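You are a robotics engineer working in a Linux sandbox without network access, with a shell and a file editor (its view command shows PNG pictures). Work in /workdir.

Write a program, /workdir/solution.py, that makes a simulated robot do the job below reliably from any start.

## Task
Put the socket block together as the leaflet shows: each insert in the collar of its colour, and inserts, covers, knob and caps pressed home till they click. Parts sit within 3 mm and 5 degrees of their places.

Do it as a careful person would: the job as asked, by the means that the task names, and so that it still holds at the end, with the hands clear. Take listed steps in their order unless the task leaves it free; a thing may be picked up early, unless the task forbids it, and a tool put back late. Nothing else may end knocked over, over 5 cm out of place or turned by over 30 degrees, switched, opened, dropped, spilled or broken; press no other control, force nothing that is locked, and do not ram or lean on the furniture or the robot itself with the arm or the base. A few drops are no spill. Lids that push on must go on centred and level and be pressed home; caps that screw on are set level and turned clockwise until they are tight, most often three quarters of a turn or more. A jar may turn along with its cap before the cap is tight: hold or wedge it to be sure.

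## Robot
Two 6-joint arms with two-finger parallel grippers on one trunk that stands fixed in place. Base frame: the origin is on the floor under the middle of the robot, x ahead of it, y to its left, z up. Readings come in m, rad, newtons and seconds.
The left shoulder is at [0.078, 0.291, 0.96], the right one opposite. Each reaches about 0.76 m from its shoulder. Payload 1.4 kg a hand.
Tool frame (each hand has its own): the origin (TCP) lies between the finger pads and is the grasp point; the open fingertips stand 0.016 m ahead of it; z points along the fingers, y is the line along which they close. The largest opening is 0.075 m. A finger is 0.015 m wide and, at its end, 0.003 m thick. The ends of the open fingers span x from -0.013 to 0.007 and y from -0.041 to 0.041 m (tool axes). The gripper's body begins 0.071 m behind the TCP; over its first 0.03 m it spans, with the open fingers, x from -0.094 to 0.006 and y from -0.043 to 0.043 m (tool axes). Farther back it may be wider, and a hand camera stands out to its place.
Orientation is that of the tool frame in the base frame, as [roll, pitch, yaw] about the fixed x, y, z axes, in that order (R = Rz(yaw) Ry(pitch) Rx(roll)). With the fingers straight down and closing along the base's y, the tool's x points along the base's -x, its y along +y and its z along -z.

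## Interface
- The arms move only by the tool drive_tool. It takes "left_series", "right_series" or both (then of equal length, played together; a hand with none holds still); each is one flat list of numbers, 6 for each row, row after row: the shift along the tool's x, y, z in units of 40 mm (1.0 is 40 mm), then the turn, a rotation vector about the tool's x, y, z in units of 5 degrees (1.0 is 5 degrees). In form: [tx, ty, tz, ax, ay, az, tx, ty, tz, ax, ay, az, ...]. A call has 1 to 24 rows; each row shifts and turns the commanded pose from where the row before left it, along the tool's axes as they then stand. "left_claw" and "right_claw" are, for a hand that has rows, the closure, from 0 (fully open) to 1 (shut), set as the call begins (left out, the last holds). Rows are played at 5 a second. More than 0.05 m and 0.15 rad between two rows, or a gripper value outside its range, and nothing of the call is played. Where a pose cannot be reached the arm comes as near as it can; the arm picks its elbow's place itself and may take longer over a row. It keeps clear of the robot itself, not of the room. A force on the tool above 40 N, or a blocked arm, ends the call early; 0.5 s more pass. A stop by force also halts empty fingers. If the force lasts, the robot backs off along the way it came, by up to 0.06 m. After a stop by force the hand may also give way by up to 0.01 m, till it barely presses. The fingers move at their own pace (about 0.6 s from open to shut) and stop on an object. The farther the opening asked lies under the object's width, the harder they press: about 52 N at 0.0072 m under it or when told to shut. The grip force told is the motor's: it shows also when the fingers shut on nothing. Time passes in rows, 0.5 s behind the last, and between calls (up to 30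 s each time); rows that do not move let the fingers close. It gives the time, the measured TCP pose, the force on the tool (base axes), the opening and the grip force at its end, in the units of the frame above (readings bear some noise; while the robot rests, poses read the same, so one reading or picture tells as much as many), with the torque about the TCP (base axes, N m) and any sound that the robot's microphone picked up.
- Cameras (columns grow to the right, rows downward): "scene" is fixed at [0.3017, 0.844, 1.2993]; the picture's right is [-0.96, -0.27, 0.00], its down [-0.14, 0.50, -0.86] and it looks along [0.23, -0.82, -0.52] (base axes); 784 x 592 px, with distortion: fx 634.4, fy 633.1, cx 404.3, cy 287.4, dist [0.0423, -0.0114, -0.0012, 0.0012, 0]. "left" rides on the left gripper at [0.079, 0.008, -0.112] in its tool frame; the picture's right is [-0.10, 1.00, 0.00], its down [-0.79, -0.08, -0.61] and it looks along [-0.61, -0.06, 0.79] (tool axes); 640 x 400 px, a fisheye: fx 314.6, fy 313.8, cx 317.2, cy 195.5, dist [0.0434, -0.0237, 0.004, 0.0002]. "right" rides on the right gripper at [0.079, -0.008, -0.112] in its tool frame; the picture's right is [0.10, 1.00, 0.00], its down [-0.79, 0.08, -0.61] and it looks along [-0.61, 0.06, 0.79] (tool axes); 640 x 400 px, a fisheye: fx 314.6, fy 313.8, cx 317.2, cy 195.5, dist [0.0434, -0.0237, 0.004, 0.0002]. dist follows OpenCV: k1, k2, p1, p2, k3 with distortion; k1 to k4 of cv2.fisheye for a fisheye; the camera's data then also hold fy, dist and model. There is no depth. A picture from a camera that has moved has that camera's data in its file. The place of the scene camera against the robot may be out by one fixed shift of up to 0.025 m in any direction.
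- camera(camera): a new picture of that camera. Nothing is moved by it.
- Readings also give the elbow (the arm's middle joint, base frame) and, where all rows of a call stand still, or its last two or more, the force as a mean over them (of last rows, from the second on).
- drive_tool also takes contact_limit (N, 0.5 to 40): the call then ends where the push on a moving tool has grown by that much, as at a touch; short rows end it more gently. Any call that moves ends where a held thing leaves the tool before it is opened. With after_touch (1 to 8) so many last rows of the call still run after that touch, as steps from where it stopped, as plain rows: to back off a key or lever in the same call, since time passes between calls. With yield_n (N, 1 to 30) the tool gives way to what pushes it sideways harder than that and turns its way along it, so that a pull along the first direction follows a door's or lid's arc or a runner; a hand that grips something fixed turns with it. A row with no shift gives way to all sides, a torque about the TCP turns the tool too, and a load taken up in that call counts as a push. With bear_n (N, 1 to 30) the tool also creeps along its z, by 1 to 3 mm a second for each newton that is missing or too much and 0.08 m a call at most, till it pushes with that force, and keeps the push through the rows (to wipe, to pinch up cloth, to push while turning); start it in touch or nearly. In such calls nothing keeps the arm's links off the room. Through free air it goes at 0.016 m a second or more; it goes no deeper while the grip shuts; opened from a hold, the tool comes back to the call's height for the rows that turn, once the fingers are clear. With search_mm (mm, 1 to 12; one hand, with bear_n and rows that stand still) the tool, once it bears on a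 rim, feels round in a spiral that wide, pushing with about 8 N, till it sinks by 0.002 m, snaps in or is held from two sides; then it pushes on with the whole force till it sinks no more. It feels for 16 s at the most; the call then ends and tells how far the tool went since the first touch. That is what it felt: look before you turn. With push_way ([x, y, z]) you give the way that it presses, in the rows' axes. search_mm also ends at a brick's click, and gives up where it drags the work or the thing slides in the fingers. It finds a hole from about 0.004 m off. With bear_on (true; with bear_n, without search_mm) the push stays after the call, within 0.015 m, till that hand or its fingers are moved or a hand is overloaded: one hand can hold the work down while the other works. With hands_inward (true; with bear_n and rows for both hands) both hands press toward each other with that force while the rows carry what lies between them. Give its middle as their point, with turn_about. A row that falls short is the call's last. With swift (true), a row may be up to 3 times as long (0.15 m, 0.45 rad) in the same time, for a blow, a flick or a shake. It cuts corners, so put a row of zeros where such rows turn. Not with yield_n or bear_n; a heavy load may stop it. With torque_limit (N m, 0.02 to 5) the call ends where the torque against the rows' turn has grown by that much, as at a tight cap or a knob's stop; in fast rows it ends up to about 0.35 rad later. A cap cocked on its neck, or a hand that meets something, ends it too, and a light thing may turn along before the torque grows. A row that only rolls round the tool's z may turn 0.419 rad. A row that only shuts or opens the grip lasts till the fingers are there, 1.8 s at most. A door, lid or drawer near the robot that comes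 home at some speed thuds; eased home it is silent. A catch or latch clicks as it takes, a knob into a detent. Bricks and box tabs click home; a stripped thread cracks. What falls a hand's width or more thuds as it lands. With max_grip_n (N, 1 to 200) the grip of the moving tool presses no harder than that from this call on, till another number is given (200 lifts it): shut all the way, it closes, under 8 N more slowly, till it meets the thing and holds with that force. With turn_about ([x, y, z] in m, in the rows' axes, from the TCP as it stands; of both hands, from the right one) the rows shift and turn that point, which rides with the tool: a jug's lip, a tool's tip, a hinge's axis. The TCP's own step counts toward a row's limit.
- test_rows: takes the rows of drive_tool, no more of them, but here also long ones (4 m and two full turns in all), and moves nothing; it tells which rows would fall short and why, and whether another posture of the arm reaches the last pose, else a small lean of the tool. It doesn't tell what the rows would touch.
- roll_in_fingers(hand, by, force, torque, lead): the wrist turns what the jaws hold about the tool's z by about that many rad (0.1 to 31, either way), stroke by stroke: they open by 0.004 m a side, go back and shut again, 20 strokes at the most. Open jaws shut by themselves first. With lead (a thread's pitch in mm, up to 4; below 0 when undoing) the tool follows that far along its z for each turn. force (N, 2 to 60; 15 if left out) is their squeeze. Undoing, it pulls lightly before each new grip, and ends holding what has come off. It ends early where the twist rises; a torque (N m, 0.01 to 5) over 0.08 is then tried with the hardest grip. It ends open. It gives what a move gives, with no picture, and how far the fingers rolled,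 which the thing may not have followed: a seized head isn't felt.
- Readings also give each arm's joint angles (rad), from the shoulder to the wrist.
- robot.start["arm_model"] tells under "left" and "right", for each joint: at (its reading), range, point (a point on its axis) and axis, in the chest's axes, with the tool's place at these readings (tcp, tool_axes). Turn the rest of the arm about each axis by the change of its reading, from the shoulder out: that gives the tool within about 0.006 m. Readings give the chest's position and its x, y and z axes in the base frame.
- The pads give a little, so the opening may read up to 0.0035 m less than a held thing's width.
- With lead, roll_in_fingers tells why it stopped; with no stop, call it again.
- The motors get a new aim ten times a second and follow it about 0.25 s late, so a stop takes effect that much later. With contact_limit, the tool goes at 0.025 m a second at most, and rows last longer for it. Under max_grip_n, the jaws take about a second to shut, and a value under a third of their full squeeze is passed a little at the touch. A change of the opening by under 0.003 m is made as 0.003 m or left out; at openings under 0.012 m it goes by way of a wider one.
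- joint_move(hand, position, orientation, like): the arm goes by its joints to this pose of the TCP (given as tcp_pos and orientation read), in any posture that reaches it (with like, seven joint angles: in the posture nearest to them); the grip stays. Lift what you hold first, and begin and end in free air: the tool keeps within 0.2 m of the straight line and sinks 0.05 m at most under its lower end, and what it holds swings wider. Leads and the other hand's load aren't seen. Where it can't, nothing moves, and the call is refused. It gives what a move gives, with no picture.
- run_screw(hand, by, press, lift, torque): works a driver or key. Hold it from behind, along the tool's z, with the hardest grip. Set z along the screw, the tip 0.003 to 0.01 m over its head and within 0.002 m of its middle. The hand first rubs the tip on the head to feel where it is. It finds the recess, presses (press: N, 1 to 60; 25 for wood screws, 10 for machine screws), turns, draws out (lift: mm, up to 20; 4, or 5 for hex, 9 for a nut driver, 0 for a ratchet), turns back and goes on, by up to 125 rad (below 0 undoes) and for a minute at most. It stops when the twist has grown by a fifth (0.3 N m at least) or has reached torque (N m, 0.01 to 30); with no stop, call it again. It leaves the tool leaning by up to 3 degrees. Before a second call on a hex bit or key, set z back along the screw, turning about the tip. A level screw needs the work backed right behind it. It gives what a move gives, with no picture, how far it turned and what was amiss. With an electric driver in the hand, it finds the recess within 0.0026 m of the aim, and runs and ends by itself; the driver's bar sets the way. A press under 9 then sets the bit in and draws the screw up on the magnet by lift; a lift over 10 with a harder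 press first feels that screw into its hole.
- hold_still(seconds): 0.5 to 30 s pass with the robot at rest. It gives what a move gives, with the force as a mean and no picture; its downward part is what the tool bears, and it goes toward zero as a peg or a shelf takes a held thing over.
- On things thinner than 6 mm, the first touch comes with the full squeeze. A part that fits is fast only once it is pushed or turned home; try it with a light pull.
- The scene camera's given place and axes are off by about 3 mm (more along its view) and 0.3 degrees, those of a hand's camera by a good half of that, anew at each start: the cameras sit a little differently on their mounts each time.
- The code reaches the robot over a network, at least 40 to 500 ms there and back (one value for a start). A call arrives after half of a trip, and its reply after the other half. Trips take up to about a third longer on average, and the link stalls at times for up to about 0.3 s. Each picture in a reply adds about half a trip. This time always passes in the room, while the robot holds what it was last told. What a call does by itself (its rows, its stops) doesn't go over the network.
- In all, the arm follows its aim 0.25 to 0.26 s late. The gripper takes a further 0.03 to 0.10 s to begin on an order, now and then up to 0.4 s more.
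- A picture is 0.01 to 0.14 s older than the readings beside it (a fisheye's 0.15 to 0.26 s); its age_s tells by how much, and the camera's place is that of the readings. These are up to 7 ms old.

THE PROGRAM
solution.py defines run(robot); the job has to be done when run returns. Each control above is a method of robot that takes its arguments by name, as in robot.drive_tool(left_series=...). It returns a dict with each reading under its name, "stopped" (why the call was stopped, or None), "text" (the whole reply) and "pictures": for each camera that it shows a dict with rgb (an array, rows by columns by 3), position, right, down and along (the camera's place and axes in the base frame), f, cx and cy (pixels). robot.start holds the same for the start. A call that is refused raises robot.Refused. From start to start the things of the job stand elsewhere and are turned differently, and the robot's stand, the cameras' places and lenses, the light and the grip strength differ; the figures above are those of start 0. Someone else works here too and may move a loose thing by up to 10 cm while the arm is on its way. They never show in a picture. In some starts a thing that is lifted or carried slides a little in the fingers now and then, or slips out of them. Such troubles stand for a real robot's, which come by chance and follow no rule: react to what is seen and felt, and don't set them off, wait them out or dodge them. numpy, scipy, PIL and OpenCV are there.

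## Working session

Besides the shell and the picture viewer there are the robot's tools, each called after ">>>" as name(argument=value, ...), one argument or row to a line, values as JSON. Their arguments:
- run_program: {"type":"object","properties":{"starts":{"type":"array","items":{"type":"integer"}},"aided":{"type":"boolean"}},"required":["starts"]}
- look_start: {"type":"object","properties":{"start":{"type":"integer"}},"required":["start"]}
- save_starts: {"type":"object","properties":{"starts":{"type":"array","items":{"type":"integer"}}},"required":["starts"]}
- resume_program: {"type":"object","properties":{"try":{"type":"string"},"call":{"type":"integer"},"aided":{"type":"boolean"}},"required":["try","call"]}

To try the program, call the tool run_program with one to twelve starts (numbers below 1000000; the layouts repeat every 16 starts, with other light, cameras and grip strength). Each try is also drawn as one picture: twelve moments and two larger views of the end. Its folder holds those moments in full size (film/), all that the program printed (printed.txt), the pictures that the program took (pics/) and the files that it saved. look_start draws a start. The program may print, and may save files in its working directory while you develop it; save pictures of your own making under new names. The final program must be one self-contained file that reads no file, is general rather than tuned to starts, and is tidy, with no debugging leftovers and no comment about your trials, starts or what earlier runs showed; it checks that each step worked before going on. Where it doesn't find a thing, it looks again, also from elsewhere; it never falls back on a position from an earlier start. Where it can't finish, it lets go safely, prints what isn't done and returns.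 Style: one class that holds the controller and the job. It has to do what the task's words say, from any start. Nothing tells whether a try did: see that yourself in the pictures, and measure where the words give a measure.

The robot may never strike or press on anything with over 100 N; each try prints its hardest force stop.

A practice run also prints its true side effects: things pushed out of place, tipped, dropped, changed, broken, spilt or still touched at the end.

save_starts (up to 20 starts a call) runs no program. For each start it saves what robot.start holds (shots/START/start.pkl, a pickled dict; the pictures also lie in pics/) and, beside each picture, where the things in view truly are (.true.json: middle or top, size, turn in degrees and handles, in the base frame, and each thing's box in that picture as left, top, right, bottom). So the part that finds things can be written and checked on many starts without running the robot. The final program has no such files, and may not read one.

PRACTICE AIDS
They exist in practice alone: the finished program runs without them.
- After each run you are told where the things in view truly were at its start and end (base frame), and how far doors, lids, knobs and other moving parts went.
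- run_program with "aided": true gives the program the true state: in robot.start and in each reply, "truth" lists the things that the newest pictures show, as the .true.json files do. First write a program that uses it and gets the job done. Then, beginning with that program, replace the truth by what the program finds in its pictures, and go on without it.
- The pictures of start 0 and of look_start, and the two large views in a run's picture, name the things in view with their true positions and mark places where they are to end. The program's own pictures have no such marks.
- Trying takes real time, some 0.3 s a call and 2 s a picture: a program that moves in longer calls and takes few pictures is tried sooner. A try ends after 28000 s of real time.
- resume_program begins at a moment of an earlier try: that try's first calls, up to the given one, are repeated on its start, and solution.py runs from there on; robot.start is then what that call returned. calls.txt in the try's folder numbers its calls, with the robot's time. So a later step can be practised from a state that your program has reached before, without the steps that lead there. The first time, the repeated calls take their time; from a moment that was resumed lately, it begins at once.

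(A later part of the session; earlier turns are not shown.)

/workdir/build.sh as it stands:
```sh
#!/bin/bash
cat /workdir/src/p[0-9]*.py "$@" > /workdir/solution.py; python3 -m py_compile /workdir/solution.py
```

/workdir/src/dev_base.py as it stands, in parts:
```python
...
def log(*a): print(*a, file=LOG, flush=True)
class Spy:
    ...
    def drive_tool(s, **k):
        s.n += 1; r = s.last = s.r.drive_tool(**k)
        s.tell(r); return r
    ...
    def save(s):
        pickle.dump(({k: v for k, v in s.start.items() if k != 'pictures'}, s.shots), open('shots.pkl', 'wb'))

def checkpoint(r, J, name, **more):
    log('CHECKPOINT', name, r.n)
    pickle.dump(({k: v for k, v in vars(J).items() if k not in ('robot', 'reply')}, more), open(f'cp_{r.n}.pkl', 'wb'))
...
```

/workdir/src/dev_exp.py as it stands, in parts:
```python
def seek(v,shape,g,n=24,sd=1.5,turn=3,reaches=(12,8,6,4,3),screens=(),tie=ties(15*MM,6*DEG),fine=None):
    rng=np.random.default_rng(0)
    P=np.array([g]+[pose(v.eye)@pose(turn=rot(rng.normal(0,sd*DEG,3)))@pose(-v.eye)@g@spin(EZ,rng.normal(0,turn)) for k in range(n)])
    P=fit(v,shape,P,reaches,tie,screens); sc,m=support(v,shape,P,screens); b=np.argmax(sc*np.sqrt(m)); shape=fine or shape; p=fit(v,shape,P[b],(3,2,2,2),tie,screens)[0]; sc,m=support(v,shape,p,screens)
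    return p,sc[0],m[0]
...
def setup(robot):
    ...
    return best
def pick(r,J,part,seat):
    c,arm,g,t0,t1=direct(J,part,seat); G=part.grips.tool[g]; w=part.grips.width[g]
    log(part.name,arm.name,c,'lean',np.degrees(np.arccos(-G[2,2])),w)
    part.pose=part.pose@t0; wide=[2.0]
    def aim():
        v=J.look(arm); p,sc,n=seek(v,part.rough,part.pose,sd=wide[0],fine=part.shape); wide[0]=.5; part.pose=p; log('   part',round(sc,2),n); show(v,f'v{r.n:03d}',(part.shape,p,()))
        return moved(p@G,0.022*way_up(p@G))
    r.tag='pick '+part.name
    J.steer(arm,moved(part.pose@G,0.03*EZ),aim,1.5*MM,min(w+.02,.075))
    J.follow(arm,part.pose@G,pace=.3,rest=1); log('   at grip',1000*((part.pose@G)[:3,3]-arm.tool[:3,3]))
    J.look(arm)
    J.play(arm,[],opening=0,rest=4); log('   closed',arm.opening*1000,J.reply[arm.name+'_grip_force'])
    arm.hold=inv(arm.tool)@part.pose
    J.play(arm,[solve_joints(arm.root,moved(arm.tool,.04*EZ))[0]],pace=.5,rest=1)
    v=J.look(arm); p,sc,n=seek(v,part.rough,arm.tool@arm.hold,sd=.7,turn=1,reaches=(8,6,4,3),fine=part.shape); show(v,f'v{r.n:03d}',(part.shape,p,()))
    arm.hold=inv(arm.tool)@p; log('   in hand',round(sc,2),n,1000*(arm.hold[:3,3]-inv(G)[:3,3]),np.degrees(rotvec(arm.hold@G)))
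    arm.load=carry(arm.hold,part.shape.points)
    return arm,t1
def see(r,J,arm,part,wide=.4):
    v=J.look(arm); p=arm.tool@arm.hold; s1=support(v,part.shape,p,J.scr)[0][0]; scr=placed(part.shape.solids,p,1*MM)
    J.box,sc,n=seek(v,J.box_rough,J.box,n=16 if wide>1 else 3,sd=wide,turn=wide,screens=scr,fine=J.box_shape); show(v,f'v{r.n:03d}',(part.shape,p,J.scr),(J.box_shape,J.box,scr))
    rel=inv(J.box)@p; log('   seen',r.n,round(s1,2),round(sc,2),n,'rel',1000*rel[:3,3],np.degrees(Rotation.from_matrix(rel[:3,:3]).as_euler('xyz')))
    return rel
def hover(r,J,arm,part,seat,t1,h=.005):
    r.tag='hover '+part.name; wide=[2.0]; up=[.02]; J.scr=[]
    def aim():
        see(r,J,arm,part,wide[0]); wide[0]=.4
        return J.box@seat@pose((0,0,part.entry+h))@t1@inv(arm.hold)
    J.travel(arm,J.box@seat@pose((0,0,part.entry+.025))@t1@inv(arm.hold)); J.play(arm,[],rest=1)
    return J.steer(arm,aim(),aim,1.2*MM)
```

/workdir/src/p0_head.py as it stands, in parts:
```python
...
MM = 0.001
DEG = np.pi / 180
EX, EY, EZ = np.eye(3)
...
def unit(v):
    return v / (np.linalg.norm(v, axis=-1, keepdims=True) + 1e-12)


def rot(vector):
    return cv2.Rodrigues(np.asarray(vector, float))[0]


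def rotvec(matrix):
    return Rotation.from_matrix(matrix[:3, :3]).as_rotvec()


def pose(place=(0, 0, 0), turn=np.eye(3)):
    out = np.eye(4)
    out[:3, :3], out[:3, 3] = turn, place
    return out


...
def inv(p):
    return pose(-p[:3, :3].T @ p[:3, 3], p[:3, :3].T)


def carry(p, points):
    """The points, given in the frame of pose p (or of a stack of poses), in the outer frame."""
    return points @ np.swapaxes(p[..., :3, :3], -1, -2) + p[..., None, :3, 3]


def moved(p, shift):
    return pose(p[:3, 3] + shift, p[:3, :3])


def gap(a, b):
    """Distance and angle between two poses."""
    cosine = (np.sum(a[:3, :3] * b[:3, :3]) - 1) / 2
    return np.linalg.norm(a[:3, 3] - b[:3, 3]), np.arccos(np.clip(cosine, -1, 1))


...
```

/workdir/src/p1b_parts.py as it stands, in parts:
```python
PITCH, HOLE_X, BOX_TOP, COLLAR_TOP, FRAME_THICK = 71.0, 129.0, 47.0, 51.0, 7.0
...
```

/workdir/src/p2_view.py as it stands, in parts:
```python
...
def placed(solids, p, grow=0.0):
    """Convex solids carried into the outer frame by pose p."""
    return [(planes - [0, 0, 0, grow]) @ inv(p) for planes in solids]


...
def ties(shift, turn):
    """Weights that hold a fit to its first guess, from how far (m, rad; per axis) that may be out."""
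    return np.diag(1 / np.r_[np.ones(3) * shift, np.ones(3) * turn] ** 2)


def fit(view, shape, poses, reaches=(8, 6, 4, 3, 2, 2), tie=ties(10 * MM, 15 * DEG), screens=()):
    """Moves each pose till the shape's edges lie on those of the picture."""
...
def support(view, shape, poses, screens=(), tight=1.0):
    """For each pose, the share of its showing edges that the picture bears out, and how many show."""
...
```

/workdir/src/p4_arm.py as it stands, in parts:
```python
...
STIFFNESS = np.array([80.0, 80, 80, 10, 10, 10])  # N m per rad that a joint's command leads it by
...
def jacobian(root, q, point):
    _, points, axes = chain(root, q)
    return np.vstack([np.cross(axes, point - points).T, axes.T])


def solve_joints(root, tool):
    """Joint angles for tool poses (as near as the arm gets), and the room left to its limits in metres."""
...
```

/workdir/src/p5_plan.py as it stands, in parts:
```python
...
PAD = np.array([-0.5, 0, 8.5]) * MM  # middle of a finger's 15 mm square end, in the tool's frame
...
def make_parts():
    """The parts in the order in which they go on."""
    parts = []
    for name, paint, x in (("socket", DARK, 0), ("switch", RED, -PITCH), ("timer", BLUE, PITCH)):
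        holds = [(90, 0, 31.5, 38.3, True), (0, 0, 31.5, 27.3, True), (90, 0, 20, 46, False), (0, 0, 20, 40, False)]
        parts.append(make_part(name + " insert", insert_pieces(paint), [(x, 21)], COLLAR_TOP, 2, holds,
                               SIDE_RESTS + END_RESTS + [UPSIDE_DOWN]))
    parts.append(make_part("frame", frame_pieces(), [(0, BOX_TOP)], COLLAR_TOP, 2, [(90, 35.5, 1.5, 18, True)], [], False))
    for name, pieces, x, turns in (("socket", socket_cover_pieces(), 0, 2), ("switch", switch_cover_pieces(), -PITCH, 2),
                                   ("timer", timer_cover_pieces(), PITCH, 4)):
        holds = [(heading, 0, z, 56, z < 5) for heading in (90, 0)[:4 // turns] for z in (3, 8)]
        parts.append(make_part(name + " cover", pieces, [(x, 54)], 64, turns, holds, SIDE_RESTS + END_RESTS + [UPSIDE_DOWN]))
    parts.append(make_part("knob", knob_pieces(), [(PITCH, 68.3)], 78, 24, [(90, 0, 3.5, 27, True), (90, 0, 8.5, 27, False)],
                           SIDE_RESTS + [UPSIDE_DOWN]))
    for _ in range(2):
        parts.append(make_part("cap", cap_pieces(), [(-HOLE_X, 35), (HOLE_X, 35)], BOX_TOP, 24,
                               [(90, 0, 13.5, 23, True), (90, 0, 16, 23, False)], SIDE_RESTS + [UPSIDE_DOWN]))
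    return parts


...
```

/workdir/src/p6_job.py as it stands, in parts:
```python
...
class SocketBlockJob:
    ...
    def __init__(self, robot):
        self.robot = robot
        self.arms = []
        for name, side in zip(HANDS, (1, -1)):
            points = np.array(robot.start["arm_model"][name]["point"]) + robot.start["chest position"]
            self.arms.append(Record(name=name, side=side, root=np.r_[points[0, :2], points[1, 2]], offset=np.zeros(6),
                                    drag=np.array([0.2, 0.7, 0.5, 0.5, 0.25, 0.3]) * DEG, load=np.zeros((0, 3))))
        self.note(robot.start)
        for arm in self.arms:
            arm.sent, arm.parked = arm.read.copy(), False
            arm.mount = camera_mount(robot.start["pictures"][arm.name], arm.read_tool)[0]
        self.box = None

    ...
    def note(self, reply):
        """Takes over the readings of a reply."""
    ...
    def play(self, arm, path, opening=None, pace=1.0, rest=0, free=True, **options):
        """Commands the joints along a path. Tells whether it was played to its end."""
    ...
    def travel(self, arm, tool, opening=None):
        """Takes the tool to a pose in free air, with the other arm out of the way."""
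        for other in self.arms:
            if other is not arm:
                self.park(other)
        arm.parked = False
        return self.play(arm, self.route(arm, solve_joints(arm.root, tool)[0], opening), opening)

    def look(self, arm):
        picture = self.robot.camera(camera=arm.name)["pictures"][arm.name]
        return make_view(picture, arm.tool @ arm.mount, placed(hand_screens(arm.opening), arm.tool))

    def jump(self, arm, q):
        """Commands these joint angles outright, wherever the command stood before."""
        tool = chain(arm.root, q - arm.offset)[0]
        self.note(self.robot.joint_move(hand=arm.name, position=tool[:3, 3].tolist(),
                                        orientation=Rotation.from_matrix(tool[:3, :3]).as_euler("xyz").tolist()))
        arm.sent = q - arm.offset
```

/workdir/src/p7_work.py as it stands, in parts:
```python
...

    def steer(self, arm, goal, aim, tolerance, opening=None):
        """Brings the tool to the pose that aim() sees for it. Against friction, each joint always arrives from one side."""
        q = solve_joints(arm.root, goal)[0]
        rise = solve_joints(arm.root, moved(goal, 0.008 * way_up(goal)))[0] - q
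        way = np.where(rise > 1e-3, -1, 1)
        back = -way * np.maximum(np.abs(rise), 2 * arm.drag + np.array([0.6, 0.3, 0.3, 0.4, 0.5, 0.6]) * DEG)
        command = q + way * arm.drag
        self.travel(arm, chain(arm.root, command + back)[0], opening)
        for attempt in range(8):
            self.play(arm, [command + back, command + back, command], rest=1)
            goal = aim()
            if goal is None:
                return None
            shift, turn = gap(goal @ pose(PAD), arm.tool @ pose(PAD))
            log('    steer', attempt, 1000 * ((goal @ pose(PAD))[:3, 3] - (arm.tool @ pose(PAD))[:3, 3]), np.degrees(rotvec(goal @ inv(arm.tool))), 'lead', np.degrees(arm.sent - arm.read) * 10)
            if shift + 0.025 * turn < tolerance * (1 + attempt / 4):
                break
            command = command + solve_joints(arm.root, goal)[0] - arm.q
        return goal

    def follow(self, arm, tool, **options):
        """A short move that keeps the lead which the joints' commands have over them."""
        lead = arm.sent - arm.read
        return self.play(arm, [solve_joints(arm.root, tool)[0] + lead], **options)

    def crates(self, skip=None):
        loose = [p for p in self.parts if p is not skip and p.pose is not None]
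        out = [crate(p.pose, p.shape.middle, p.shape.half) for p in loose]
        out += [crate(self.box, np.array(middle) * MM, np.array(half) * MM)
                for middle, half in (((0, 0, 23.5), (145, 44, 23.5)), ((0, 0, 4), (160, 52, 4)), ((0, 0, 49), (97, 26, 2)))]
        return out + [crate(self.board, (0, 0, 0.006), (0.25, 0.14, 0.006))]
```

```bash
cd /workdir && sed -i 's/\[(x, 21)\], COLLAR_TOP/[(x, 17)], COLLAR_TOP/; s/(90, 0, 31.5, 38.3, True), (0, 0, 31.5, 27.3, True)/(90, 0, 32.5, 38.3, True), (0, 0, 32.5, 27.3, True)/' src/p5_plan.py && cat > src/dev_e3.py <<'E'
def refit(r,J,arm,part):
    v=J.look(arm); p,sc,n=seek(v,part.rough,arm.tool@arm.hold,n=8,sd=.7,turn=1,reaches=(8,6,4,3),fine=part.shape); d=inv(arm.hold)@inv(arm.tool)@p; arm.hold=inv(arm.tool)@p
    J.box,sb,n=seek(v,J.box_rough,J.box,n=4,sd=.5,turn=.5,screens=placed(part.shape.solids,p,1*MM),fine=J.box_shape)
    log('   refit',round(sc,2),d[:3,3]*1000,np.degrees(rotvec(d)),'box',round(sb,2),J.box[:3,3]*1000)
def reach(J,arm,goal,n=3,tol=1*MM):
    for k in range(n):
        J.follow(arm,goal,pace=.25,rest=1)
        if gap(goal,arm.tool)[0]<tol: break
def run(robot):
    r,J=setup(robot); part=J.parts[1]; seat=part.seats[0]; rng=np.random.default_rng(1)
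    try:
        arm,t1=pick(r,J,part,seat); J.scr=[]
        top=lambda h: J.box@seat@pose((0,0,part.entry+h))@t1@inv(arm.hold)
        J.travel(arm,top(.025)); J.play(arm,[],rest=1); see(r,J,arm,part,2); J.play(arm,[solve_joints(arm.root,top(.02))[0]],pace=.4,rest=1); refit(r,J,arm,part)
        checkpoint(r,J,'above',arm=J.arms.index(arm),t1=t1)
        for k in range(8):
            up=J.box[:3,2]; a=k*np.pi/4*3; off=J.box[:3,:3]@np.array([np.cos(a),np.sin(a),0])*2.2*MM
            reach(J,arm,moved(top(.003),off))
            rel=lambda: ((inv(J.box@seat)@arm.tool@arm.hold)[:3,3]-[0,0,part.entry])*1000
            log('trial',k,'from',rel()); t=J.reply['t']
            J.note(r.drive_tool(**{arm.name+'_series':[0]*6*2},bear_n=6,search_mm=6,push_way=(arm.tool[:3,:3].T@-up).tolist()))
            log('   ->',rel(),'took',round(J.reply['t']-t,1))
            J.jump(arm,arm.q); J.play(arm,[solve_joints(arm.root,moved(arm.tool,up*(.02-rel()[2]*MM)))[0]],pace=.3,rest=1); refit(r,J,arm,part)
    finally: r.save()
E
./build.sh src/dev_base.py src/dev_exp.py src/dev_e3.py
```

```text
(no output)
```

>>> run_program(
  starts=[12,1],
  aided=true,
)

```text
start 12: the program crashed; ended at 0 s after 0 calls; force stops 0; side effects: none; picture: runs/013_start12/film.png
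truly, at the start (base frame, m): wall box middle [0.477, -0.039, 0.777], turned -90.0 degrees; cover frame middle [0.415, 0.184, 0.765], turned 0.0 degrees; switch insert middle [0.389, 0.049, 0.773], turned -90.0 degrees; socket insert middle [0.378, -0.329, 0.761], turned -56.0 degrees; timer insert middle [0.369, -0.026, 0.773], turned -21.0 degrees; switch cover middle [0.281, -0.022, 0.76], turned 26.0 degrees; socket cover middle [0.251, 0.065, 0.759], turned 104.0 degrees; timer cover middle [0.512, -0.287, 0.761], turned -71.0 degrees; timer knob middle [0.284, -0.262, 0.76], turned -142.0 degrees; blanking cap middle [0.335, -0.211, 0.763], turned -72.0 degrees; blanking cap middle [0.272, -0.215, 0.763], turned -105.0 degrees; brown parts board middle [0.403, -0.024, 0.751], turned -90.0 degrees
truly, at the end (base frame, m): wall box middle [0.477, -0.039, 0.777], turned -90.0 degrees; cover frame middle [0.415, 0.184, 0.765], turned 0.0 degrees; switch insert middle [0.389, 0.049, 0.773], turned -90.0 degrees; socket insert middle [0.378, -0.329, 0.761], turned -56.0 degrees; timer insert middle [0.369, -0.026, 0.773], turned -21.0 degrees; switch cover middle [0.281, -0.022, 0.76], turned 26.0 degrees; socket cover middle [0.251, 0.065, 0.759], turned 104.0 degrees; timer cover middle [0.512, -0.287, 0.761], turned -71.0 degrees; timer knob middle [0.284, -0.262, 0.76], turned -142.0 degrees; blanking cap middle [0.335, -0.211, 0.763], turned -72.0 degrees; blanking cap middle [0.272, -0.215, 0.763], turned -105.0 degrees; brown parts board middle [0.403, -0.024, 0.751], turned -90.0 degrees
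Traceback (most recent call last):
  File "solution.py", line 874, in run
    arm,t1=pick(r,J,part,seat); J.scr=[]
           ~~~~^^^^^^^^^^^^^^^
  File "solution.py", line 834, in pick
    c,arm,g,t0,t1=direct(J,part,seat); G=part.grips.tool[g]; w=part.grips.width[g]
    ^^^^^^^^^^^^^
ValueError: not enough values to unpack (expected 5, got 1)

start 1: the program crashed; ended at 0 s after 0 calls; force stops 0; side effects: none; picture: runs/013_start1/film.png
truly, at the start (base frame, m): wall box middle [0.611, 0.056, 0.777], turned -89.0 degrees; cover frame middle [0.545, 0.278, 0.765], turned 1.0 degrees; switch insert middle [0.514, 0.133, 0.773], turned -68.0 degrees; socket insert middle [0.357, -0.03, 0.76], turned -106.0 degrees; timer insert middle [0.465, -0.035, 0.773], turned 115.0 degrees; switch cover middle [0.415, 0.076, 0.76], turned 48.0 degrees; socket cover middle [0.437, 0.158, 0.762], turned -89.0 degrees; timer cover middle [0.439, -0.21, 0.759], turned -135.0 degrees; timer knob middle [0.554, -0.232, 0.748], turned -115.0 degrees; blanking cap middle [0.525, -0.045, 0.763], turned -171.0 degrees; blanking cap middle [0.64, -0.154, 0.763], turned -61.0 degrees; brown parts board middle [0.536, 0.07, 0.751], turned -89.0 degrees
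truly, at the end (base frame, m): wall box middle [0.611, 0.056, 0.777], turned -89.0 degrees; cover frame middle [0.545, 0.278, 0.765], turned 1.0 degrees; switch insert middle [0.514, 0.133, 0.773], turned -68.0 degrees; socket insert middle [0.357, -0.03, 0.76], turned -106.0 degrees; timer insert middle [0.465, -0.035, 0.773], turned 115.0 degrees; switch cover middle [0.415, 0.076, 0.76], turned 48.0 degrees; socket cover middle [0.437, 0.158, 0.762], turned -89.0 degrees; timer cover middle [0.439, -0.21, 0.759], turned -135.0 degrees; timer knob middle [0.554, -0.232, 0.748], turned -115.0 degrees; blanking cap middle [0.525, -0.045, 0.763], turned -171.0 degrees; blanking cap middle [0.64, -0.154, 0.763], turned -61.0 degrees; brown parts board middle [0.536, 0.07, 0.751], turned -89.0 degrees
Traceback (most recent call last):
  File "solution.py", line 874, in run
    arm,t1=pick(r,J,part,seat); J.scr=[]
           ~~~~^^^^^^^^^^^^^^^
  File "solution.py", line 834, in pick
    c,arm,g,t0,t1=direct(J,part,seat); G=part.grips.tool[g]; w=part.grips.width[g]
    ^^^^^^^^^^^^^
ValueError: not enough values to unpack (expected 5, got 1)
```

```bash
cd /workdir && cat runs/013*/dev.log | sed 's/; the commanded pose is now the measured one//g; s/, .stopped in row.*//; s/stopped in row . ([a-z]* hand)//' | cut -c1-200
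```

```text
(no output)
```

```bash
cd /workdir && sed -i 's/\[(x, 17)\], COLLAR_TOP/[(x, 20.5)], COLLAR_TOP/' src/p5_plan.py && ./build.sh src/dev_base.py src/dev_exp.py src/dev_e3.py
```

```text
(no output)
```

>>> run_program(
  starts=[12,1],
  aided=true,
)

```text
start 12: the program ran to its end; ended at 188 s after 73 calls; force stops 0; side effects: sb switch is still touched; picture: runs/014_start12/film.png
truly, at the start (base frame, m): wall box middle [0.477, -0.039, 0.777], turned -90.0 degrees; cover frame middle [0.415, 0.184, 0.765], turned 0.0 degrees; switch insert middle [0.389, 0.049, 0.773], turned -90.0 degrees; socket insert middle [0.378, -0.329, 0.761], turned -56.0 degrees; timer insert middle [0.369, -0.026, 0.773], turned -21.0 degrees; switch cover middle [0.281, -0.022, 0.76], turned 26.0 degrees; socket cover middle [0.251, 0.065, 0.759], turned 104.0 degrees; timer cover middle [0.512, -0.287, 0.761], turned -71.0 degrees; timer knob middle [0.284, -0.262, 0.76], turned -142.0 degrees; blanking cap middle [0.335, -0.211, 0.763], turned -72.0 degrees; blanking cap middle [0.272, -0.215, 0.763], turned -105.0 degrees; brown parts board middle [0.403, -0.024, 0.751], turned -90.0 degrees
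truly, at the end (base frame, m): wall box middle [0.478, -0.039, 0.777], turned -90.0 degrees; cover frame middle [0.415, 0.184, 0.765], turned 0.0 degrees; switch insert middle [0.473, 0.036, 0.832], turned -90.0 degrees; socket insert middle [0.378, -0.329, 0.761], turned -56.0 degrees; timer insert middle [0.37, -0.026, 0.773], turned -21.0 degrees; switch cover middle [0.282, -0.022, 0.76], turned 26.0 degrees; socket cover middle [0.25, 0.065, 0.759], turned 103.0 degrees; timer cover middle [0.512, -0.288, 0.761], turned -72.0 degrees; timer knob middle [0.284, -0.262, 0.76], turned -142.0 degrees; blanking cap middle [0.335, -0.211, 0.763], turned -72.0 degrees; blanking cap middle [0.272, -0.215, 0.763], turned -105.0 degrees; brown parts board middle [0.404, -0.024, 0.751], turned -90.0 degrees; socket block leaflet middle [0.764, -0.085, 0.873], turned -107.0 degrees; tart middle [0.516, 0.383, 0.754], turned 147.0 degrees; tart middle [0.6, 0.382, 0.754], turned -99.0 degrees; tart middle [0.684, 0.383, 0.754], turned 15.0 degrees

start 1: the program ran to its end; ended at 223 s after 76 calls; force stops 0; side effects: sb switch is still touched; picture: runs/014_start1/film.png
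truly, at the start (base frame, m): wall box middle [0.611, 0.056, 0.777], turned -89.0 degrees; cover frame middle [0.545, 0.278, 0.765], turned 1.0 degrees; switch insert middle [0.514, 0.133, 0.773], turned -68.0 degrees; socket insert middle [0.357, -0.03, 0.76], turned -106.0 degrees; timer insert middle [0.465, -0.035, 0.773], turned 115.0 degrees; switch cover middle [0.415, 0.076, 0.76], turned 48.0 degrees; socket cover middle [0.437, 0.158, 0.762], turned -89.0 degrees; timer cover middle [0.439, -0.21, 0.759], turned -135.0 degrees; timer knob middle [0.554, -0.232, 0.748], turned -115.0 degrees; blanking cap middle [0.525, -0.045, 0.763], turned -171.0 degrees; blanking cap middle [0.64, -0.154, 0.763], turned -61.0 degrees; brown parts board middle [0.536, 0.07, 0.751], turned -89.0 degrees
truly, at the end (base frame, m): wall box middle [0.612, 0.055, 0.777], turned -89.0 degrees; cover frame middle [0.546, 0.277, 0.765], turned 1.0 degrees; switch insert middle [0.603, 0.13, 0.83], turned -89.0 degrees; socket insert middle [0.357, -0.03, 0.76], turned -106.0 degrees; timer insert middle [0.466, -0.035, 0.773], turned 115.0 degrees; switch cover middle [0.416, 0.075, 0.76], turned 48.0 degrees; socket cover middle [0.438, 0.158, 0.762], turned -89.0 degrees; timer cover middle [0.439, -0.21, 0.759], turned -135.0 degrees; timer knob middle [0.554, -0.232, 0.748], turned -115.0 degrees; blanking cap middle [0.526, -0.045, 0.763], turned -171.0 degrees; blanking cap middle [0.641, -0.154, 0.763], turned -61.0 degrees; brown parts board middle [0.537, 0.069, 0.751], turned -89.0 degrees; socket block leaflet middle [0.863, 0.188, 0.873], turned -81.0 degrees; tart middle [0.616, 0.483, 0.754], turned 147.0 degrees; tart middle [0.7, 0.483, 0.754], turned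 -99.0 degrees; tart middle [0.784, 0.483, 0.754], turned 15.0 degrees
```

```bash
cd /workdir && cat runs/014*/dev.log | sed 's/; the commanded pose is now the measured one//g; s/, .stopped in row.*//; s/stopped in row . ([a-z]* hand)//' | cut -c1-200
```

```text
switch insert left 0.4900720830711942 lean 35.0 0.0383
   part 0.72 256.0
    steer 0 [ 8.2 -1.4 -6.9] [ 0.0 -1.8  3.0] lead [ 0.2  7.6  1.7 -4.5  6.2  2.3]
   part 0.68 266.0
    steer 1 [-4.0  0.6  1.5] [-0.5 -0.3 -1.2] lead [ 1.8  8.4 -0.9  2.2  5.5  2.3]
   part 0.7 257.5
    steer 2 [ 2.3  1.7 -1.6] [0.2 0.8 1.2] lead [2.5 7.1 1.3 0.8 3.2 3.2]
   part 0.7 257.0
    steer 3 [ 0.6 -0.3 -1.5] [ 0.1 -0.2 -0.0] lead [ 3.2  6.9  6.2 -8.1  1.8  3.9]
   at grip [ 0.3 -0.1  1.0]
   closed 44.6 58.2
   in hand 0.61 248.0 [-0.6 -2.3 -3.0] [3.7 0.2 0.2]
   seen 18 0.62 0.85 614.5 rel [-73.4  -2.1  80.6] [ 0.1  1.3 -2.0]
   refit 0.75 [-1.5 -1.7  0.4] [-1.6  1.8  1.7] box 0.86 [615.8  51.4 755.2]
CHECKPOINT above 20
trial 0 from [ 1.9 -0.3  0.3]
   call 24 t 47.2 None ['the left tool went since the first touch: [-0.0009, 0.0005, -0.0007]']
   -> [  4.0   3.0 -29.8] took 20.5
   refit 0.71 [ 0.5 -2.2  0.3] [-3.8 -0.6 -1.4] box 0.85 [615.6  49.4 757.1]
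trial 1 from [-1.4  1.5  3.6]
   call 31 t 70.3 : it sank and bears again, or is held from two sides ['the left tool went since the first touch: [-0.0019, -0.0011, -0.0263]'
   -> [ -1.3   3.2 -27.3] took 16.8
   refit 0.71 [-0.1 -0.4  0.1] [-0.6  0.2 -0.0] box 0.86 [616.7  51.0 757.1]
trial 2 from [ 0.1 -0.0  5.2]
   call 38 t 92.4 : it sank and bears again, or is held from two sides ['the left tool went since the first touch: [-0.0004, -0.0006, -0.0275]'
   -> [ -0.0   1.8 -30.0] took 16.0
   refit 0.7 [-0.1  0.0 -0.0] [-0.1  0.0  0.3] box 0.86 [616.6  50.6 757.4]
trial 3 from [2.0 4.1 7.1]
   call 45 t 117.9 None ['the left tool went since the first touch: [0.0025, -0.0012, 0.0003]']
   -> [ 6.2 15.5 -3.5] took 19.5
   refit 0.69 [-0.2  0.1 -0.1] [-0.1  0.4  0.7] box 0.85 [616.5  48.9 757.8]
trial 4 from [-2.4  0.3  4.4]
   call 52 t 144.0 None ['the left tool went since the first touch: [0.0045, -0.0005, -0.0004]']
   -> [ 4.9 18.8 -3.4] took 20.0
   refit 0.67 [ 0.0 -0.3  0.1] [-0.3  0.1 -0.4] box 0.84 [616.7  48.1 758.2]
trial 5 from [ 3.0 -0.1  7.4]
   call 59 t 169.5 None ['the left tool went since the first touch: [0.0022, -0.0009, -0.001]']
   -> [10.7 15.0 -3.7] took 19.4
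   refit 0.67 [ 0.9 -1.7  0.3] [-4.4 -1.4 -0.9] box 0.81 [616.7  48.2 758.7]
trial 6 from [-0.3  2.5  6.7]
   call 66 t 195.5 None ['the left tool went since the first touch: [0.0023, -0.001, 0.0003]']
   -> [ 4.8 18.0 -3.5] took 20.1
   refit 0.75 [-1.0 -1.3  0.3] [-0.8  1.0  2.1] box 0.78 [616.9  47.8 758.2]
trial 7 from [-1.9 -2.1  3.6]
   call 73 t 220.2 : it sank and bears again, or is held from two sides ['the left tool went since the first touch: [-0.0037, 0.0025, -0.0063]'
   -> [-1.9  2.8 -8.0] took 18.4
   refit 0.73 [ 0.4 -0.0 -0.0] [-0.2 -0.1 -1.1] box 0.76 [617.4  49.7 758.2]
switch insert left 0.3273044358709117 lean 19.999999999999993 0.0383
   part 0.78 240.5
    steer 0 [  4.8 -11.0  -2.7] [-1.6 -4.5  1.3] lead [ 2.4  4.9  6.6 -7.6  5.1  3.8]
   part 0.77 259.5
    steer 1 [-3.2  1.4  1.9] [-0.7  0.1 -0.8] lead [ 2.7 -0.1 11.3 -6.5  3.4  3.5]
   part 0.79 264.5
    steer 2 [ 0.1 -0.9  0.0] [ 0.1 -0.5  0.2] lead [ 2.7  2.0 11.4 -9.9  2.2  5.2]
   at grip [-0.6 -2.1 -0.2]
   closed 37.0 53.7
   in hand 0.71 209.0 [ 2.1 -1.6  1.2] [1.9 1.3 0.5]
   seen 16 0.71 0.88 729.5 rel [-80.1  -3.4  75.6] [  2.5  -1.8 179.1]
   refit 0.76 [1.0 1.3 1.6] [-0.7 -1.1  0.8] box 0.88 [484.3 -54.1 762.1]
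CHECKPOINT above 18
trial 0 from [ 2.2 -0.6  3.0]
   call 22 t 42.2 None ['the left tool went since the first touch: [-0.0039, 0.0006, 0.0006]']
   -> [11.0  3.2  1.2] took 18.3
   refit 0.71 [-0.9 -0.9 -1.3] [ 0.7  1.0 -0.8] box 0.88 [483.2 -53.9 765.2]
trial 1 from [-3.2  1.1  1.7]
   call 29 t 57.8 : it sank and bears again, or is held from two sides ['the left tool went since the first touch: [0.003, -0.0014, -0.0303]'
   -> [ -1.8   2.0 -35.9] took 8.0
   refit 0.75 [1.0 1.0 1.4] [-0.7 -1.2  1.0] box 0.88 [485.6 -52.4 762.1]
trial 2 from [-1.0 -4.2  1.5]
   call 36 t 83.1 None ['the left tool went since the first touch: [-0.002, -0.001, 0.0001]']
   -> [ 8.9  1.1 -1.2] took 18.7
   refit 0.75 [-0.7 -0.4 -0.8] [ 0.6  0.8 -1.0] box 0.88 [484.8 -53.4 763.4]
trial 3 from [1.4 1.1 1.5]
   call 43 t 107.3 None ['the left tool went since the first touch: [-0.0027, -0.0001, 0.001]']
   -> [ 8.0  2.5 -1.1] took 17.8
   refit 0.75 [0.1 0.5 0.7] [-0.3 -0.0  0.4] box 0.89 [483.7 -54.1 764.6]
trial 4 from [-1.5  0.3  3.0]
   call 50 t 134.4 None ['the left tool went since the first touch: [0.0001, -0.0005, -0.0029]']
   -> [  0.4  -1.8 -35.8] took 20.3
   refit 0.72 [ 0.3 -1.9  0.6] [-4.1 -0.1  0.9] box 0.87 [484.4 -54.5 761.8]
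trial 5 from [2.6 0.1 3.8]
   call 57 t 159.1 None ['the left tool went since the first touch: [0.0006, -0.0017, -0.0006]']
   -> [ 7.9 -0.7 -2.2] took 17.8
   refit 0.71 [-0.4 -0.0 -0.1] [ 0.1  0.5 -0.6] box 0.88 [485.1 -53.5 761.9]
trial 6 from [0.2 1.4 2.8]
   call 63 t 172.3 : it sank and bears again, or is held from two sides ['the left tool went since the first touch: [-0.0007, 0.0, -0.0178]'
   -> [  0.4  -0.9 -20.1] took 8.1
   refit 0.73 [ 0.5  0.0 -0.0] [ 0.0 -0.6  0.5] box 0.87 [485.0 -53.1 760.8]
trial 7 from [-0.6 -2.8  3.3]
   call 70 t 184.9 : it sank and bears again, or is held from two sides ['the left tool went since the first touch: [0.0021, 0.0013, -0.0297]'
   -> [ -0.3  -1.4 -30.4] took 6.2
   refit 0.72 [-0.0 -0.1  0.1] [-0.2 -0.0 -0.1] box 0.88 [485.1 -52.7 761.0]
```

```bash
cd /workdir && python3 - <<'E'
s=open('src/p7_work.py').read()
i=s.index('    def steer'); j=s.index('    def crates')
s=s[:i]+'''    def creep(self, arm, tool, tolerance=1.2 * MM, tries=4):
        """Eases the tool to a pose nearby, leading each joint by as much as its friction takes."""
        goal = solve_joints(arm.root, tool)[0]
        for _ in range(tries):
            miss = ((tool - arm.tool) @ np.r_[PAD, 1])[:3]
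            if np.linalg.norm(miss * [1, 1, 0.7]) < tolerance and gap(tool, arm.tool)[1] < 1.2 * DEG:
                break
            way, lead = np.sign(goal - arm.q), arm.sent - arm.read
            moves = np.abs(goal - arm.q) > 0.3 * arm.drag
            lead = np.where(moves, way * np.maximum(arm.drag, way * lead), lead)
            self.play(arm, [arm.q + lead + share * moves * (goal - arm.q) for share in (0.25, 0.6, 0.85, 0.96, 1)], pace=0.4)
            log('     creep', ((tool - arm.tool) @ np.r_[PAD, 1])[:3] * 1000, np.degrees(arm.sent - arm.read) * 10)

    def bearing(self, arm, tool, force, point):
        """The joint commands that make the soft arm, held at this pose, push with a force through a point."""
        q = solve_joints(arm.root, tool)[0]
        return q + jacobian(arm.root, q, point)[:3].T @ force / STIFFNESS

'''+s[j:]
open('src/p7_work.py','w').write(s)
s=open('src/p5_plan.py').read()
s=s.replace("[(90, 0, 32.5, 38.3, True), (0, 0, 32.5, 27.3, True), (90, 0, 20, 46, False), (0, 0, 20, 40, False)]","[(90, 0, 19, 46, True), (0, 0, 19, 40, True), (90, 0, 20, 46, False), (0, 0, 20, 40, False)]").replace("[(x, 20.5)], COLLAR_TOP","[(x, 35)], COLLAR_TOP")
open('src/p5_plan.py','w').write(s)
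s=open('src/p6_job.py').read()
s=s.replace("[0.2, 0.7, 0.5, 0.5, 0.25, 0.3]","[0.2, 0.7, 0.5, 0.4, 0.38, 0.3]")
open('src/p6_job.py','w').write(s)
s=open('src/dev_exp.py').read()
s=s.replace('''    J.steer(arm,moved(part.pose@G,0.03*EZ),aim,1.5*MM,min(w+.02,.075))
    J.follow(arm,part.pose@G,pace=.3,rest=1); log''','''    J.travel(arm,moved(part.pose@G,0.04*EZ),min(w+.02,.075)); J.play(arm,[],rest=1); J.creep(arm,aim(),2*MM); J.play(arm,[],rest=1); aim()
    J.creep(arm,part.pose@G); log''').replace("    J.look(arm)\n    J.play(arm,[],opening=0","    J.play(arm,[],opening=0")
s=s.replace('''p,sc,n=seek(v,part.rough,arm.tool@arm.hold,sd=.7,turn=1,reaches=(8,6,4,3),fine=part.shape); show''','''p,sc,n=held(v,arm,part,inv(G)); show''')
s=s.replace('def pick(','''def held(v,arm,part,guess):
    R=np.kron(np.eye(2),arm.tool[:3,:3]); tie=R@ties(np.array([6,.15,6])*MM,np.array([.25,8,.25])*DEG)@R.T
    P=[arm.tool@pose((x*MM,0,z*MM))@guess for x in (-3,0,3) for z in (-3,0,3)]
    P=fit(v,part.rough,P,(8,6,4,3),tie); sc,n=support(v,part.rough,P); p=fit(v,part.shape,P[sc.argmax()],(3,2,2),tie)[0]; sc,n=support(v,part.shape,p)
    return p,sc[0],n[0]
def pick(''')
s=s[:s.index('def hover')]
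open('src/dev_exp.py','w').write(s)
E
cat > src/dev_e4.py <<'E'
def refit(r,J,arm,part):
    v=J.look(arm); p,sc,n=held(v,arm,part,arm.hold); d=inv(arm.hold)@inv(arm.tool)@p; arm.hold=inv(arm.tool)@p
    J.box,sb,n=seek(v,J.box_rough,J.box,n=4,sd=.5,turn=.5,screens=placed(part.shape.solids,p,1*MM),fine=J.box_shape)
    log('   refit',round(sc,2),d[:3,3]*1000,np.degrees(rotvec(d)),'box',round(sb,2),J.box[:3,3]*1000)
def tilt_in(r,J,arm,part,seat,signs,err,lip=(23,20),slope=(5,5.5),sense=1,dip=3.5,depth=14,wide=2.5,down=3,side=3):
    S=J.box@seat@pose((0,0,part.entry))@pose(err); corner=np.r_[signs*lip,0]*MM; way=np.r_[signs,0]*sense; R=S[:3,:3]
    def at(k,o,d): return S@pose(corner-(way*o+EZ*d)*MM,rot(np.array([-signs[1]*slope[1],signs[0]*slope[0],0])*k*DEG))@pose(-corner)@inv(arm.hold)
    def cmd(k,o,d,Fd,Fs): return J.bearing(arm,at(k,o,d),R@(unit(way)*Fs-EZ*Fd),S[:3,3])
    def rel(tag):
        p=inv(S@pose(-err))@arm.tool@arm.hold; log('   ',tag,(carry(p,corner[None])[0]-corner)*1000*np.r_[way[:2],1],np.degrees(rotvec(p)),arm.force); return p
    J.creep(arm,at(1,wide,-3.5)); rel('hover')
    last=arm.sent+arm.offset
    for tag,goal,n in (('touch',cmd(1,wide,dip,down,0),4),('slide',cmd(1,0,dip,down,side),4),('level',cmd(0,0,dip+1,down+1,side*.7),6),('sink',cmd(0,0,depth,1.5,0),4)):
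        J.play(arm,list(np.linspace(last,goal,n+1)[1:]),free=False); last=goal; p=rel(tag)
    return p
def run(robot):
    r,J=setup(robot); part=J.parts[1]; seat=part.seats[0]; rng=np.random.default_rng(1)
    try:
        arm,t1=pick(r,J,part,seat); J.scr=[]; arm.hold=arm.hold@inv(t1)
        top=lambda h: J.box@seat@pose((0,0,part.entry+h))@inv(arm.hold)
        J.travel(arm,top(.025)); J.play(arm,[],rest=1); see(r,J,arm,part,2); J.play(arm,[solve_joints(arm.root,top(.02))[0]],pace=.4,rest=1); refit(r,J,arm,part)
        checkpoint(r,J,'above',arm=J.arms.index(arm))
        for k in range(8):
            up=J.box[:3,2]; a=k*np.pi/4*3; off=np.array([np.cos(a),np.sin(a),0])*1.2*MM; signs=np.array([(-1)**k,(-1)**(k//2)])
            log('trial',k,signs,off*1000); p=tilt_in(r,J,arm,part,seat,signs,off)
            J.play(arm,[arm.q],pace=.5); J.play(arm,[solve_joints(arm.root,moved(arm.tool,up*(.02-p[2,3])))[0]],pace=.3,rest=1); refit(r,J,arm,part)
    finally: r.save()
E
./build.sh src/dev_base.py src/dev_exp.py src/dev_e4.py
```

```text
(no output)
```

>>> run_program(
  starts=[1],
  aided=true,
)

```text
start 1: the program ran to its end; ended at 139 s after 100 calls; force stops 0; side effects: sb switch is still touched; picture: runs/015_start1/film.png
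truly, at the start (base frame, m): wall box middle [0.611, 0.056, 0.777], turned -89.0 degrees; cover frame middle [0.545, 0.278, 0.765], turned 1.0 degrees; switch insert middle [0.514, 0.133, 0.773], turned -68.0 degrees; socket insert middle [0.357, -0.03, 0.76], turned -106.0 degrees; timer insert middle [0.465, -0.035, 0.773], turned 115.0 degrees; switch cover middle [0.415, 0.076, 0.76], turned 48.0 degrees; socket cover middle [0.437, 0.158, 0.762], turned -89.0 degrees; timer cover middle [0.439, -0.21, 0.759], turned -135.0 degrees; timer knob middle [0.554, -0.232, 0.748], turned -115.0 degrees; blanking cap middle [0.525, -0.045, 0.763], turned -171.0 degrees; blanking cap middle [0.64, -0.154, 0.763], turned -61.0 degrees; brown parts board middle [0.536, 0.07, 0.751], turned -89.0 degrees
truly, at the end (base frame, m): wall box middle [0.611, 0.056, 0.777], turned -89.0 degrees; cover frame middle [0.545, 0.278, 0.765], turned 1.0 degrees; switch insert middle [0.597, 0.134, 0.829], turned -90.0 degrees; socket insert middle [0.357, -0.03, 0.76], turned -106.0 degrees; timer insert middle [0.465, -0.035, 0.773], turned 115.0 degrees; switch cover middle [0.415, 0.076, 0.76], turned 48.0 degrees; socket cover middle [0.437, 0.158, 0.762], turned -89.0 degrees; timer cover middle [0.439, -0.21, 0.759], turned -135.0 degrees; timer knob middle [0.554, -0.232, 0.748], turned -115.0 degrees; blanking cap middle [0.525, -0.045, 0.763], turned -171.0 degrees; blanking cap middle [0.64, -0.154, 0.763], turned -61.0 degrees; brown parts board middle [0.536, 0.07, 0.751], turned -89.0 degrees; socket block leaflet middle [0.863, 0.188, 0.873], turned -81.0 degrees; tart middle [0.616, 0.483, 0.754], turned 147.0 degrees; tart middle [0.7, 0.483, 0.754], turned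 -99.0 degrees; tart middle [0.784, 0.483, 0.754], turned 15.0 degrees
```

```bash
cd /workdir && cat runs/015*/dev.log | cut -c1-200
```

```text
switch insert left 0.4405692525186736 lean 35.0 0.046
   part 0.73 256.0
     creep [-0.7  1.7  0.5] [-0.0  4.9 -1.0 -5.0  4.5 -3.3]
   part 0.65 261.5
     creep [ 1.0 -1.5  0.8] [ 0.8  6.6  4.9 -7.1 -3.2  0.9]
     creep [1.6 1.1 2.5] [-0.4  5.7  1.3 -3.0 -2.8 -1.7]
     creep [ 0.6 -0.2  2.0] [ 1.4  5.4 -6.7  6.3 -1.9  3.5]
     creep [ 0.2 -1.1  1.8] [ 0.6  5.3 -7.7  8.0  5.0  1.0]
   at grip [ 0.2 -1.1  1.8]
   closed 45.199999999999996 57.9
   in hand 0.6 203.5 [-0.6 -0.0 -3.2] [-0.0  1.8  0.1]
   seen 17 0.65 0.85 673.0 rel [-73.3  -2.3  77.8] [-0.0  1.4 -2.4]
   refit 0.68 [ 0.1 -0.6  0.2] [ 0.1 -0.0  0.1] box 0.86 [615.9  51.3 755.6]
CHECKPOINT above 19
trial 0 [1 1] [1.2 0.0 0.0]
     creep [ 1.6 -0.3  1.7] [-1.6  5.1 -3.9 -0.0  3.6  2.5]
     creep [-1.1  0.9  1.3] [ -1.3  -1.5   8.8 -11.2   3.1   3.2]
     creep [ 0.2 -1.9  7.1] [  0.6 -14.2   7.8  -8.1   2.8   2.0]
     creep [ 6.2 -2.8  6.5] [ -2.1 -13.0  -3.9   0.8   2.4  -1.0]
    hover [-5.0 -9.1 -3.5] [-6.8  5.6  0.2] [-3.8  1.9 -1.9]
    touch [-4.4 -8.5 -5.7] [-6.8  5.5  0.0] [-7.2  3.2  1.1]
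    slide [ 3.1 -0.5 -8.8] [-5.7  4.2 -0.1] [-6.3  4.1 -1.1]
    level [  3.2   0.8 -15.7] [-0.3 -0.2  0.1] [ 4.1 -1.0  1.4]
    sink [  1.2   1.2 -16.0] [-0.1  0.0  0.2] [ 1.7 -1.2  0.6]
   refit 0.69 [0.0 0.0 0.0] [ 0.1 -0.0  0.0] box 0.87 [615.3  50.6 756.5]
trial 1 [-1  1] [-0.8  0.8  0.0]
     creep [ 1.8 -1.2  3.1] [  1.1   8.4 -13.5   8.3  -2.5  -3.5]
     creep [-0.3  0.7 -2.8] [-1.3  5.9 -4.6 -0.4  2.8 -0.7]
     creep [ 1.4 -2.2  2.6] [ 0.6  4.0  7.1 -9.9  2.9  3.3]
     creep [1.8 0.1 6.2] [-0.5 -9.1 -2.0 -2.1  1.6  0.5]
    hover [-1.3 -3.5 -2.6] [-5.7 -4.6 -0.2] [ 3.9 -1.3  0.3]
    touch [ 1.3 -6.3 -5.6] [-6.4 -4.5 -0.1] [ 3.0 -0.3  4.8]
    slide [ 5.5  3.0 -2.7] [-5.0 -4.2  0.3] [ 1.5 -2.8  2.6]
    level [ 3.3  3.5 -3.2] [ 0.3 -0.1  0.5] [ 0.0 -2.7  5.2]
    sink [  0.7   1.6 -10.8] [ 0.4 -0.5  0.1] [-1.4 -0.2  0.0]
   refit 0.69 [ 0.1  0.2 -0.0] [ 0.1 -0.0  0.0] box 0.86 [615.8  51.9 756.8]
trial 2 [ 1 -1] [-0.0 -1.2  0.0]
     creep [ 3.3 -1.8  3.7] [ -3.1 -12.9   6.5 -14.7   5.6   5.1]
     creep [ 0.5 -0.5  1.4] [ -2.7 -12.4   0.2  -9.8   4.0   3.9]
    hover [-3.1 -0.9  2.0] [ 5.6  5.2 -0.0] [ 1.0  0.3 -1.1]
    touch [-4.4  2.2 -2.3] [ 4.9  5.2 -0.0] [ 1.4 -0.6  3.6]
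    slide [ 8.8  7.6 -2.6] [ 4.6  3.9 -1.1] [3.2 0.0 4.6]
    level [10.3 11.3 -2.0] [-1.0 -1.0 -1.9] [-3.1  1.4  4.4]
    sink [ 4.6  4.2 -1.7] [-0.1 -0.8 -0.8] [-3.3 -0.2  4.3]
   refit 0.64 [ 0.1  0.6 -0.1] [ 0.2 -0.0  0.0] box 0.86 [615.6  51.9 756.7]
trial 3 [-1 -1] [0.8 0.8 0.0]
     creep [ 2.6 -1.7  0.9] [ -0.4 -10.5   1.9  -9.2   1.8  -4.0]
     creep [0.5 0.4 1.0] [ -1.8   5.9  -4.7 -10.0   4.4  -2.8]
    hover [-3.7 -2.8  2.5] [ 5.3 -5.1  0.0] [-2.9  1.6 -1.0]
    touch [-2.3 -1.4 -3.8] [ 5.1 -4.8 -0.1] [-0.2  0.4  2.3]
    slide [ 1.1 -1.8 -5.0] [ 5.6 -4.5  0.2] [ 1.6 -1.6  2.0]
    level [ 0.1 -0.8 -9.6] [-0.2 -0.7  0.6] [0.2 0.1 1.1]
    sink [ -2.1  -1.4 -12.2] [ 0.1 -0.8  0.3] [-1.0  1.0 -0.7]
   refit 0.67 [-0.0 -0.3 -0.0] [-0.1  0.0  0.0] box 0.87 [615.4  51.2 756.6]
trial 4 [1 1] [-1.2  0.0  0.0]
     creep [ 0.7  0.3 -0.4] [-1.5  4.9 -1.4 -2.7  3.8  3.0]
    hover [-3.5 -3.4  3.8] [-5.8  5.1 -0.1] [-4.4  1.4 -1.4]
    touch [-6.4 -7.6 -6.3] [-6.7  5.4  0.0] [ 4.6 -1.6  5.6]
    slide [ 3.0  0.6 -8.2] [-5.5  4.1 -0.3] [-6.1  3.2  0.6]
    level [  2.7   1.5 -16.1] [ 0.0 -0.5 -0.0] [ 6.3 -1.3  0.6]
    sink [ -0.2   2.2 -17.0] [ 0.1 -0.3  0.2] [ 1.2 -0.3  1.6]
   refit 0.69 [ 0.0 -0.1  0.0] [-0.0 -0.0  0.0] box 0.87 [616.0  51.8 756.6]
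trial 5 [-1  1] [ 0.8 -0.8  0.0]
     creep [ 1.6 -1.3  2.2] [ 1.5  4.4 -3.0 -1.4 -4.9 -1.7]
     creep [ 1.6 -1.7  3.3] [ 0.2 -8.0  1.1 -3.7 -1.1  1.0]
     creep [-0.7  0.7 -1.4] [-2.0 -8.5  1.0 -8.2  5.1 -2.1]
     creep [ 1.5 -0.7  5.6] [-1.3 -7.2 -6.7  1.7  2.3  3.3]
    hover [-2.3 -5.0 -2.0] [-5.6 -4.7  0.1] [ 3.7 -0.9 -0.2]
    touch [-0.5 -8.2 -6.2] [-6.5 -4.5 -0.0] [-6.2  1.4  1.3]
    slide [ 2.6 -0.2 -4.8] [-5.3 -4.4  0.3] [-2.0 -2.1  1.2]
    level [ 1.8  1.6 -9.9] [ 0.2 -0.3  0.6] [ 2.2 -1.5  0.3]
    sink [ -1.5   0.9 -12.0] [ 0.3 -0.6  0.3] [ 2.1 -1.2  0.8]
   refit 0.67 [ 0.0 -0.0  0.0] [-0.1  0.0  0.0] box 0.86 [616.0  51.7 756.7]
trial 6 [ 1 -1] [0.0 1.2 0.0]
     creep [ 2.6 -1.7  3.7] [ -3.5 -10.3   0.1  -5.3   7.1   1.7]
     creep [-1.2  0.4 -2.2] [-3.0 -9.1 -3.5 -4.2  5.0 -2.2]
     creep [-1.9  2.9 -3.2] [-2.2 -8.4 -3.7 -1.1 -2.0 -1.0]
     creep [-0.5 -1.3 -1.9] [ 0.8 -8.1 -4.8  3.0  3.6  1.8]
    hover [-3.7 -4.4  5.4] [5.6 5.0 0.0] [ 1.3 -1.1 -1.2]
    touch [-3.7  0.7 -2.4] [ 4.6  5.2 -0.3] [0.9 0.1 3.0]
    slide [ 5.8  4.1 -2.7] [ 4.5  4.1 -0.9] [-0.7  3.1  4.0]
    level [11.0  9.6 -2.6] [-1.2 -0.6 -1.9] [-3.5  1.4  4.1]
    sink [ 5.3  1.4 -2.0] [ 0.1 -0.6 -0.7] [-3.7  0.3  3.5]
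   refit 0.65 [ 0.2  1.2 -0.3] [ 0.4 -0.0  0.1] box 0.85 [615.9  52.3 756.6]
trial 7 [-1 -1] [-0.8 -0.8  0.0]
     creep [ 2.4 -1.4  1.0] [  1.1 -10.3  -0.1  -5.5  -3.0  -2.1]
     creep [1.0 1.2 0.6] [-1.4  8.0 -8.1 -3.3 -1.3 -2.1]
     creep [ 1.0 -2.0  1.1] [ 1.2  6.9 -8.6  1.0  2.4 -0.7]
     creep [ 0.4  1.9 -0.4] [-0.9  7.0 -6.9 -5.3 -0.7 -3.9]
    hover [-3.5 -1.2  3.8] [ 5.4 -5.2 -0.4] [-2.9  1.6  0.3]
    touch [-1.1  2.0 -2.2] [ 4.5 -4.8 -0.3] [ 0.6 -0.3  6.4]
    slide [ 2.0  2.9 -2.6] [ 4.9 -4.6 -0.2] [ 3.3 -3.2  5.6]
    level [ 7.6  9.4 -2.4] [-1.3  1.0 -0.1] [-0.8  0.2  5.0]
    sink [ 2.5  2.6 -2.4] [ 0.0  0.2 -0.2] [ 0.2 -0.1  2.9]
   refit 0.61 [ 0.1 -0.0  0.0] [ 0.1  0.0 -0.0] box 0.85 [616.1  52.5 756.6]
```

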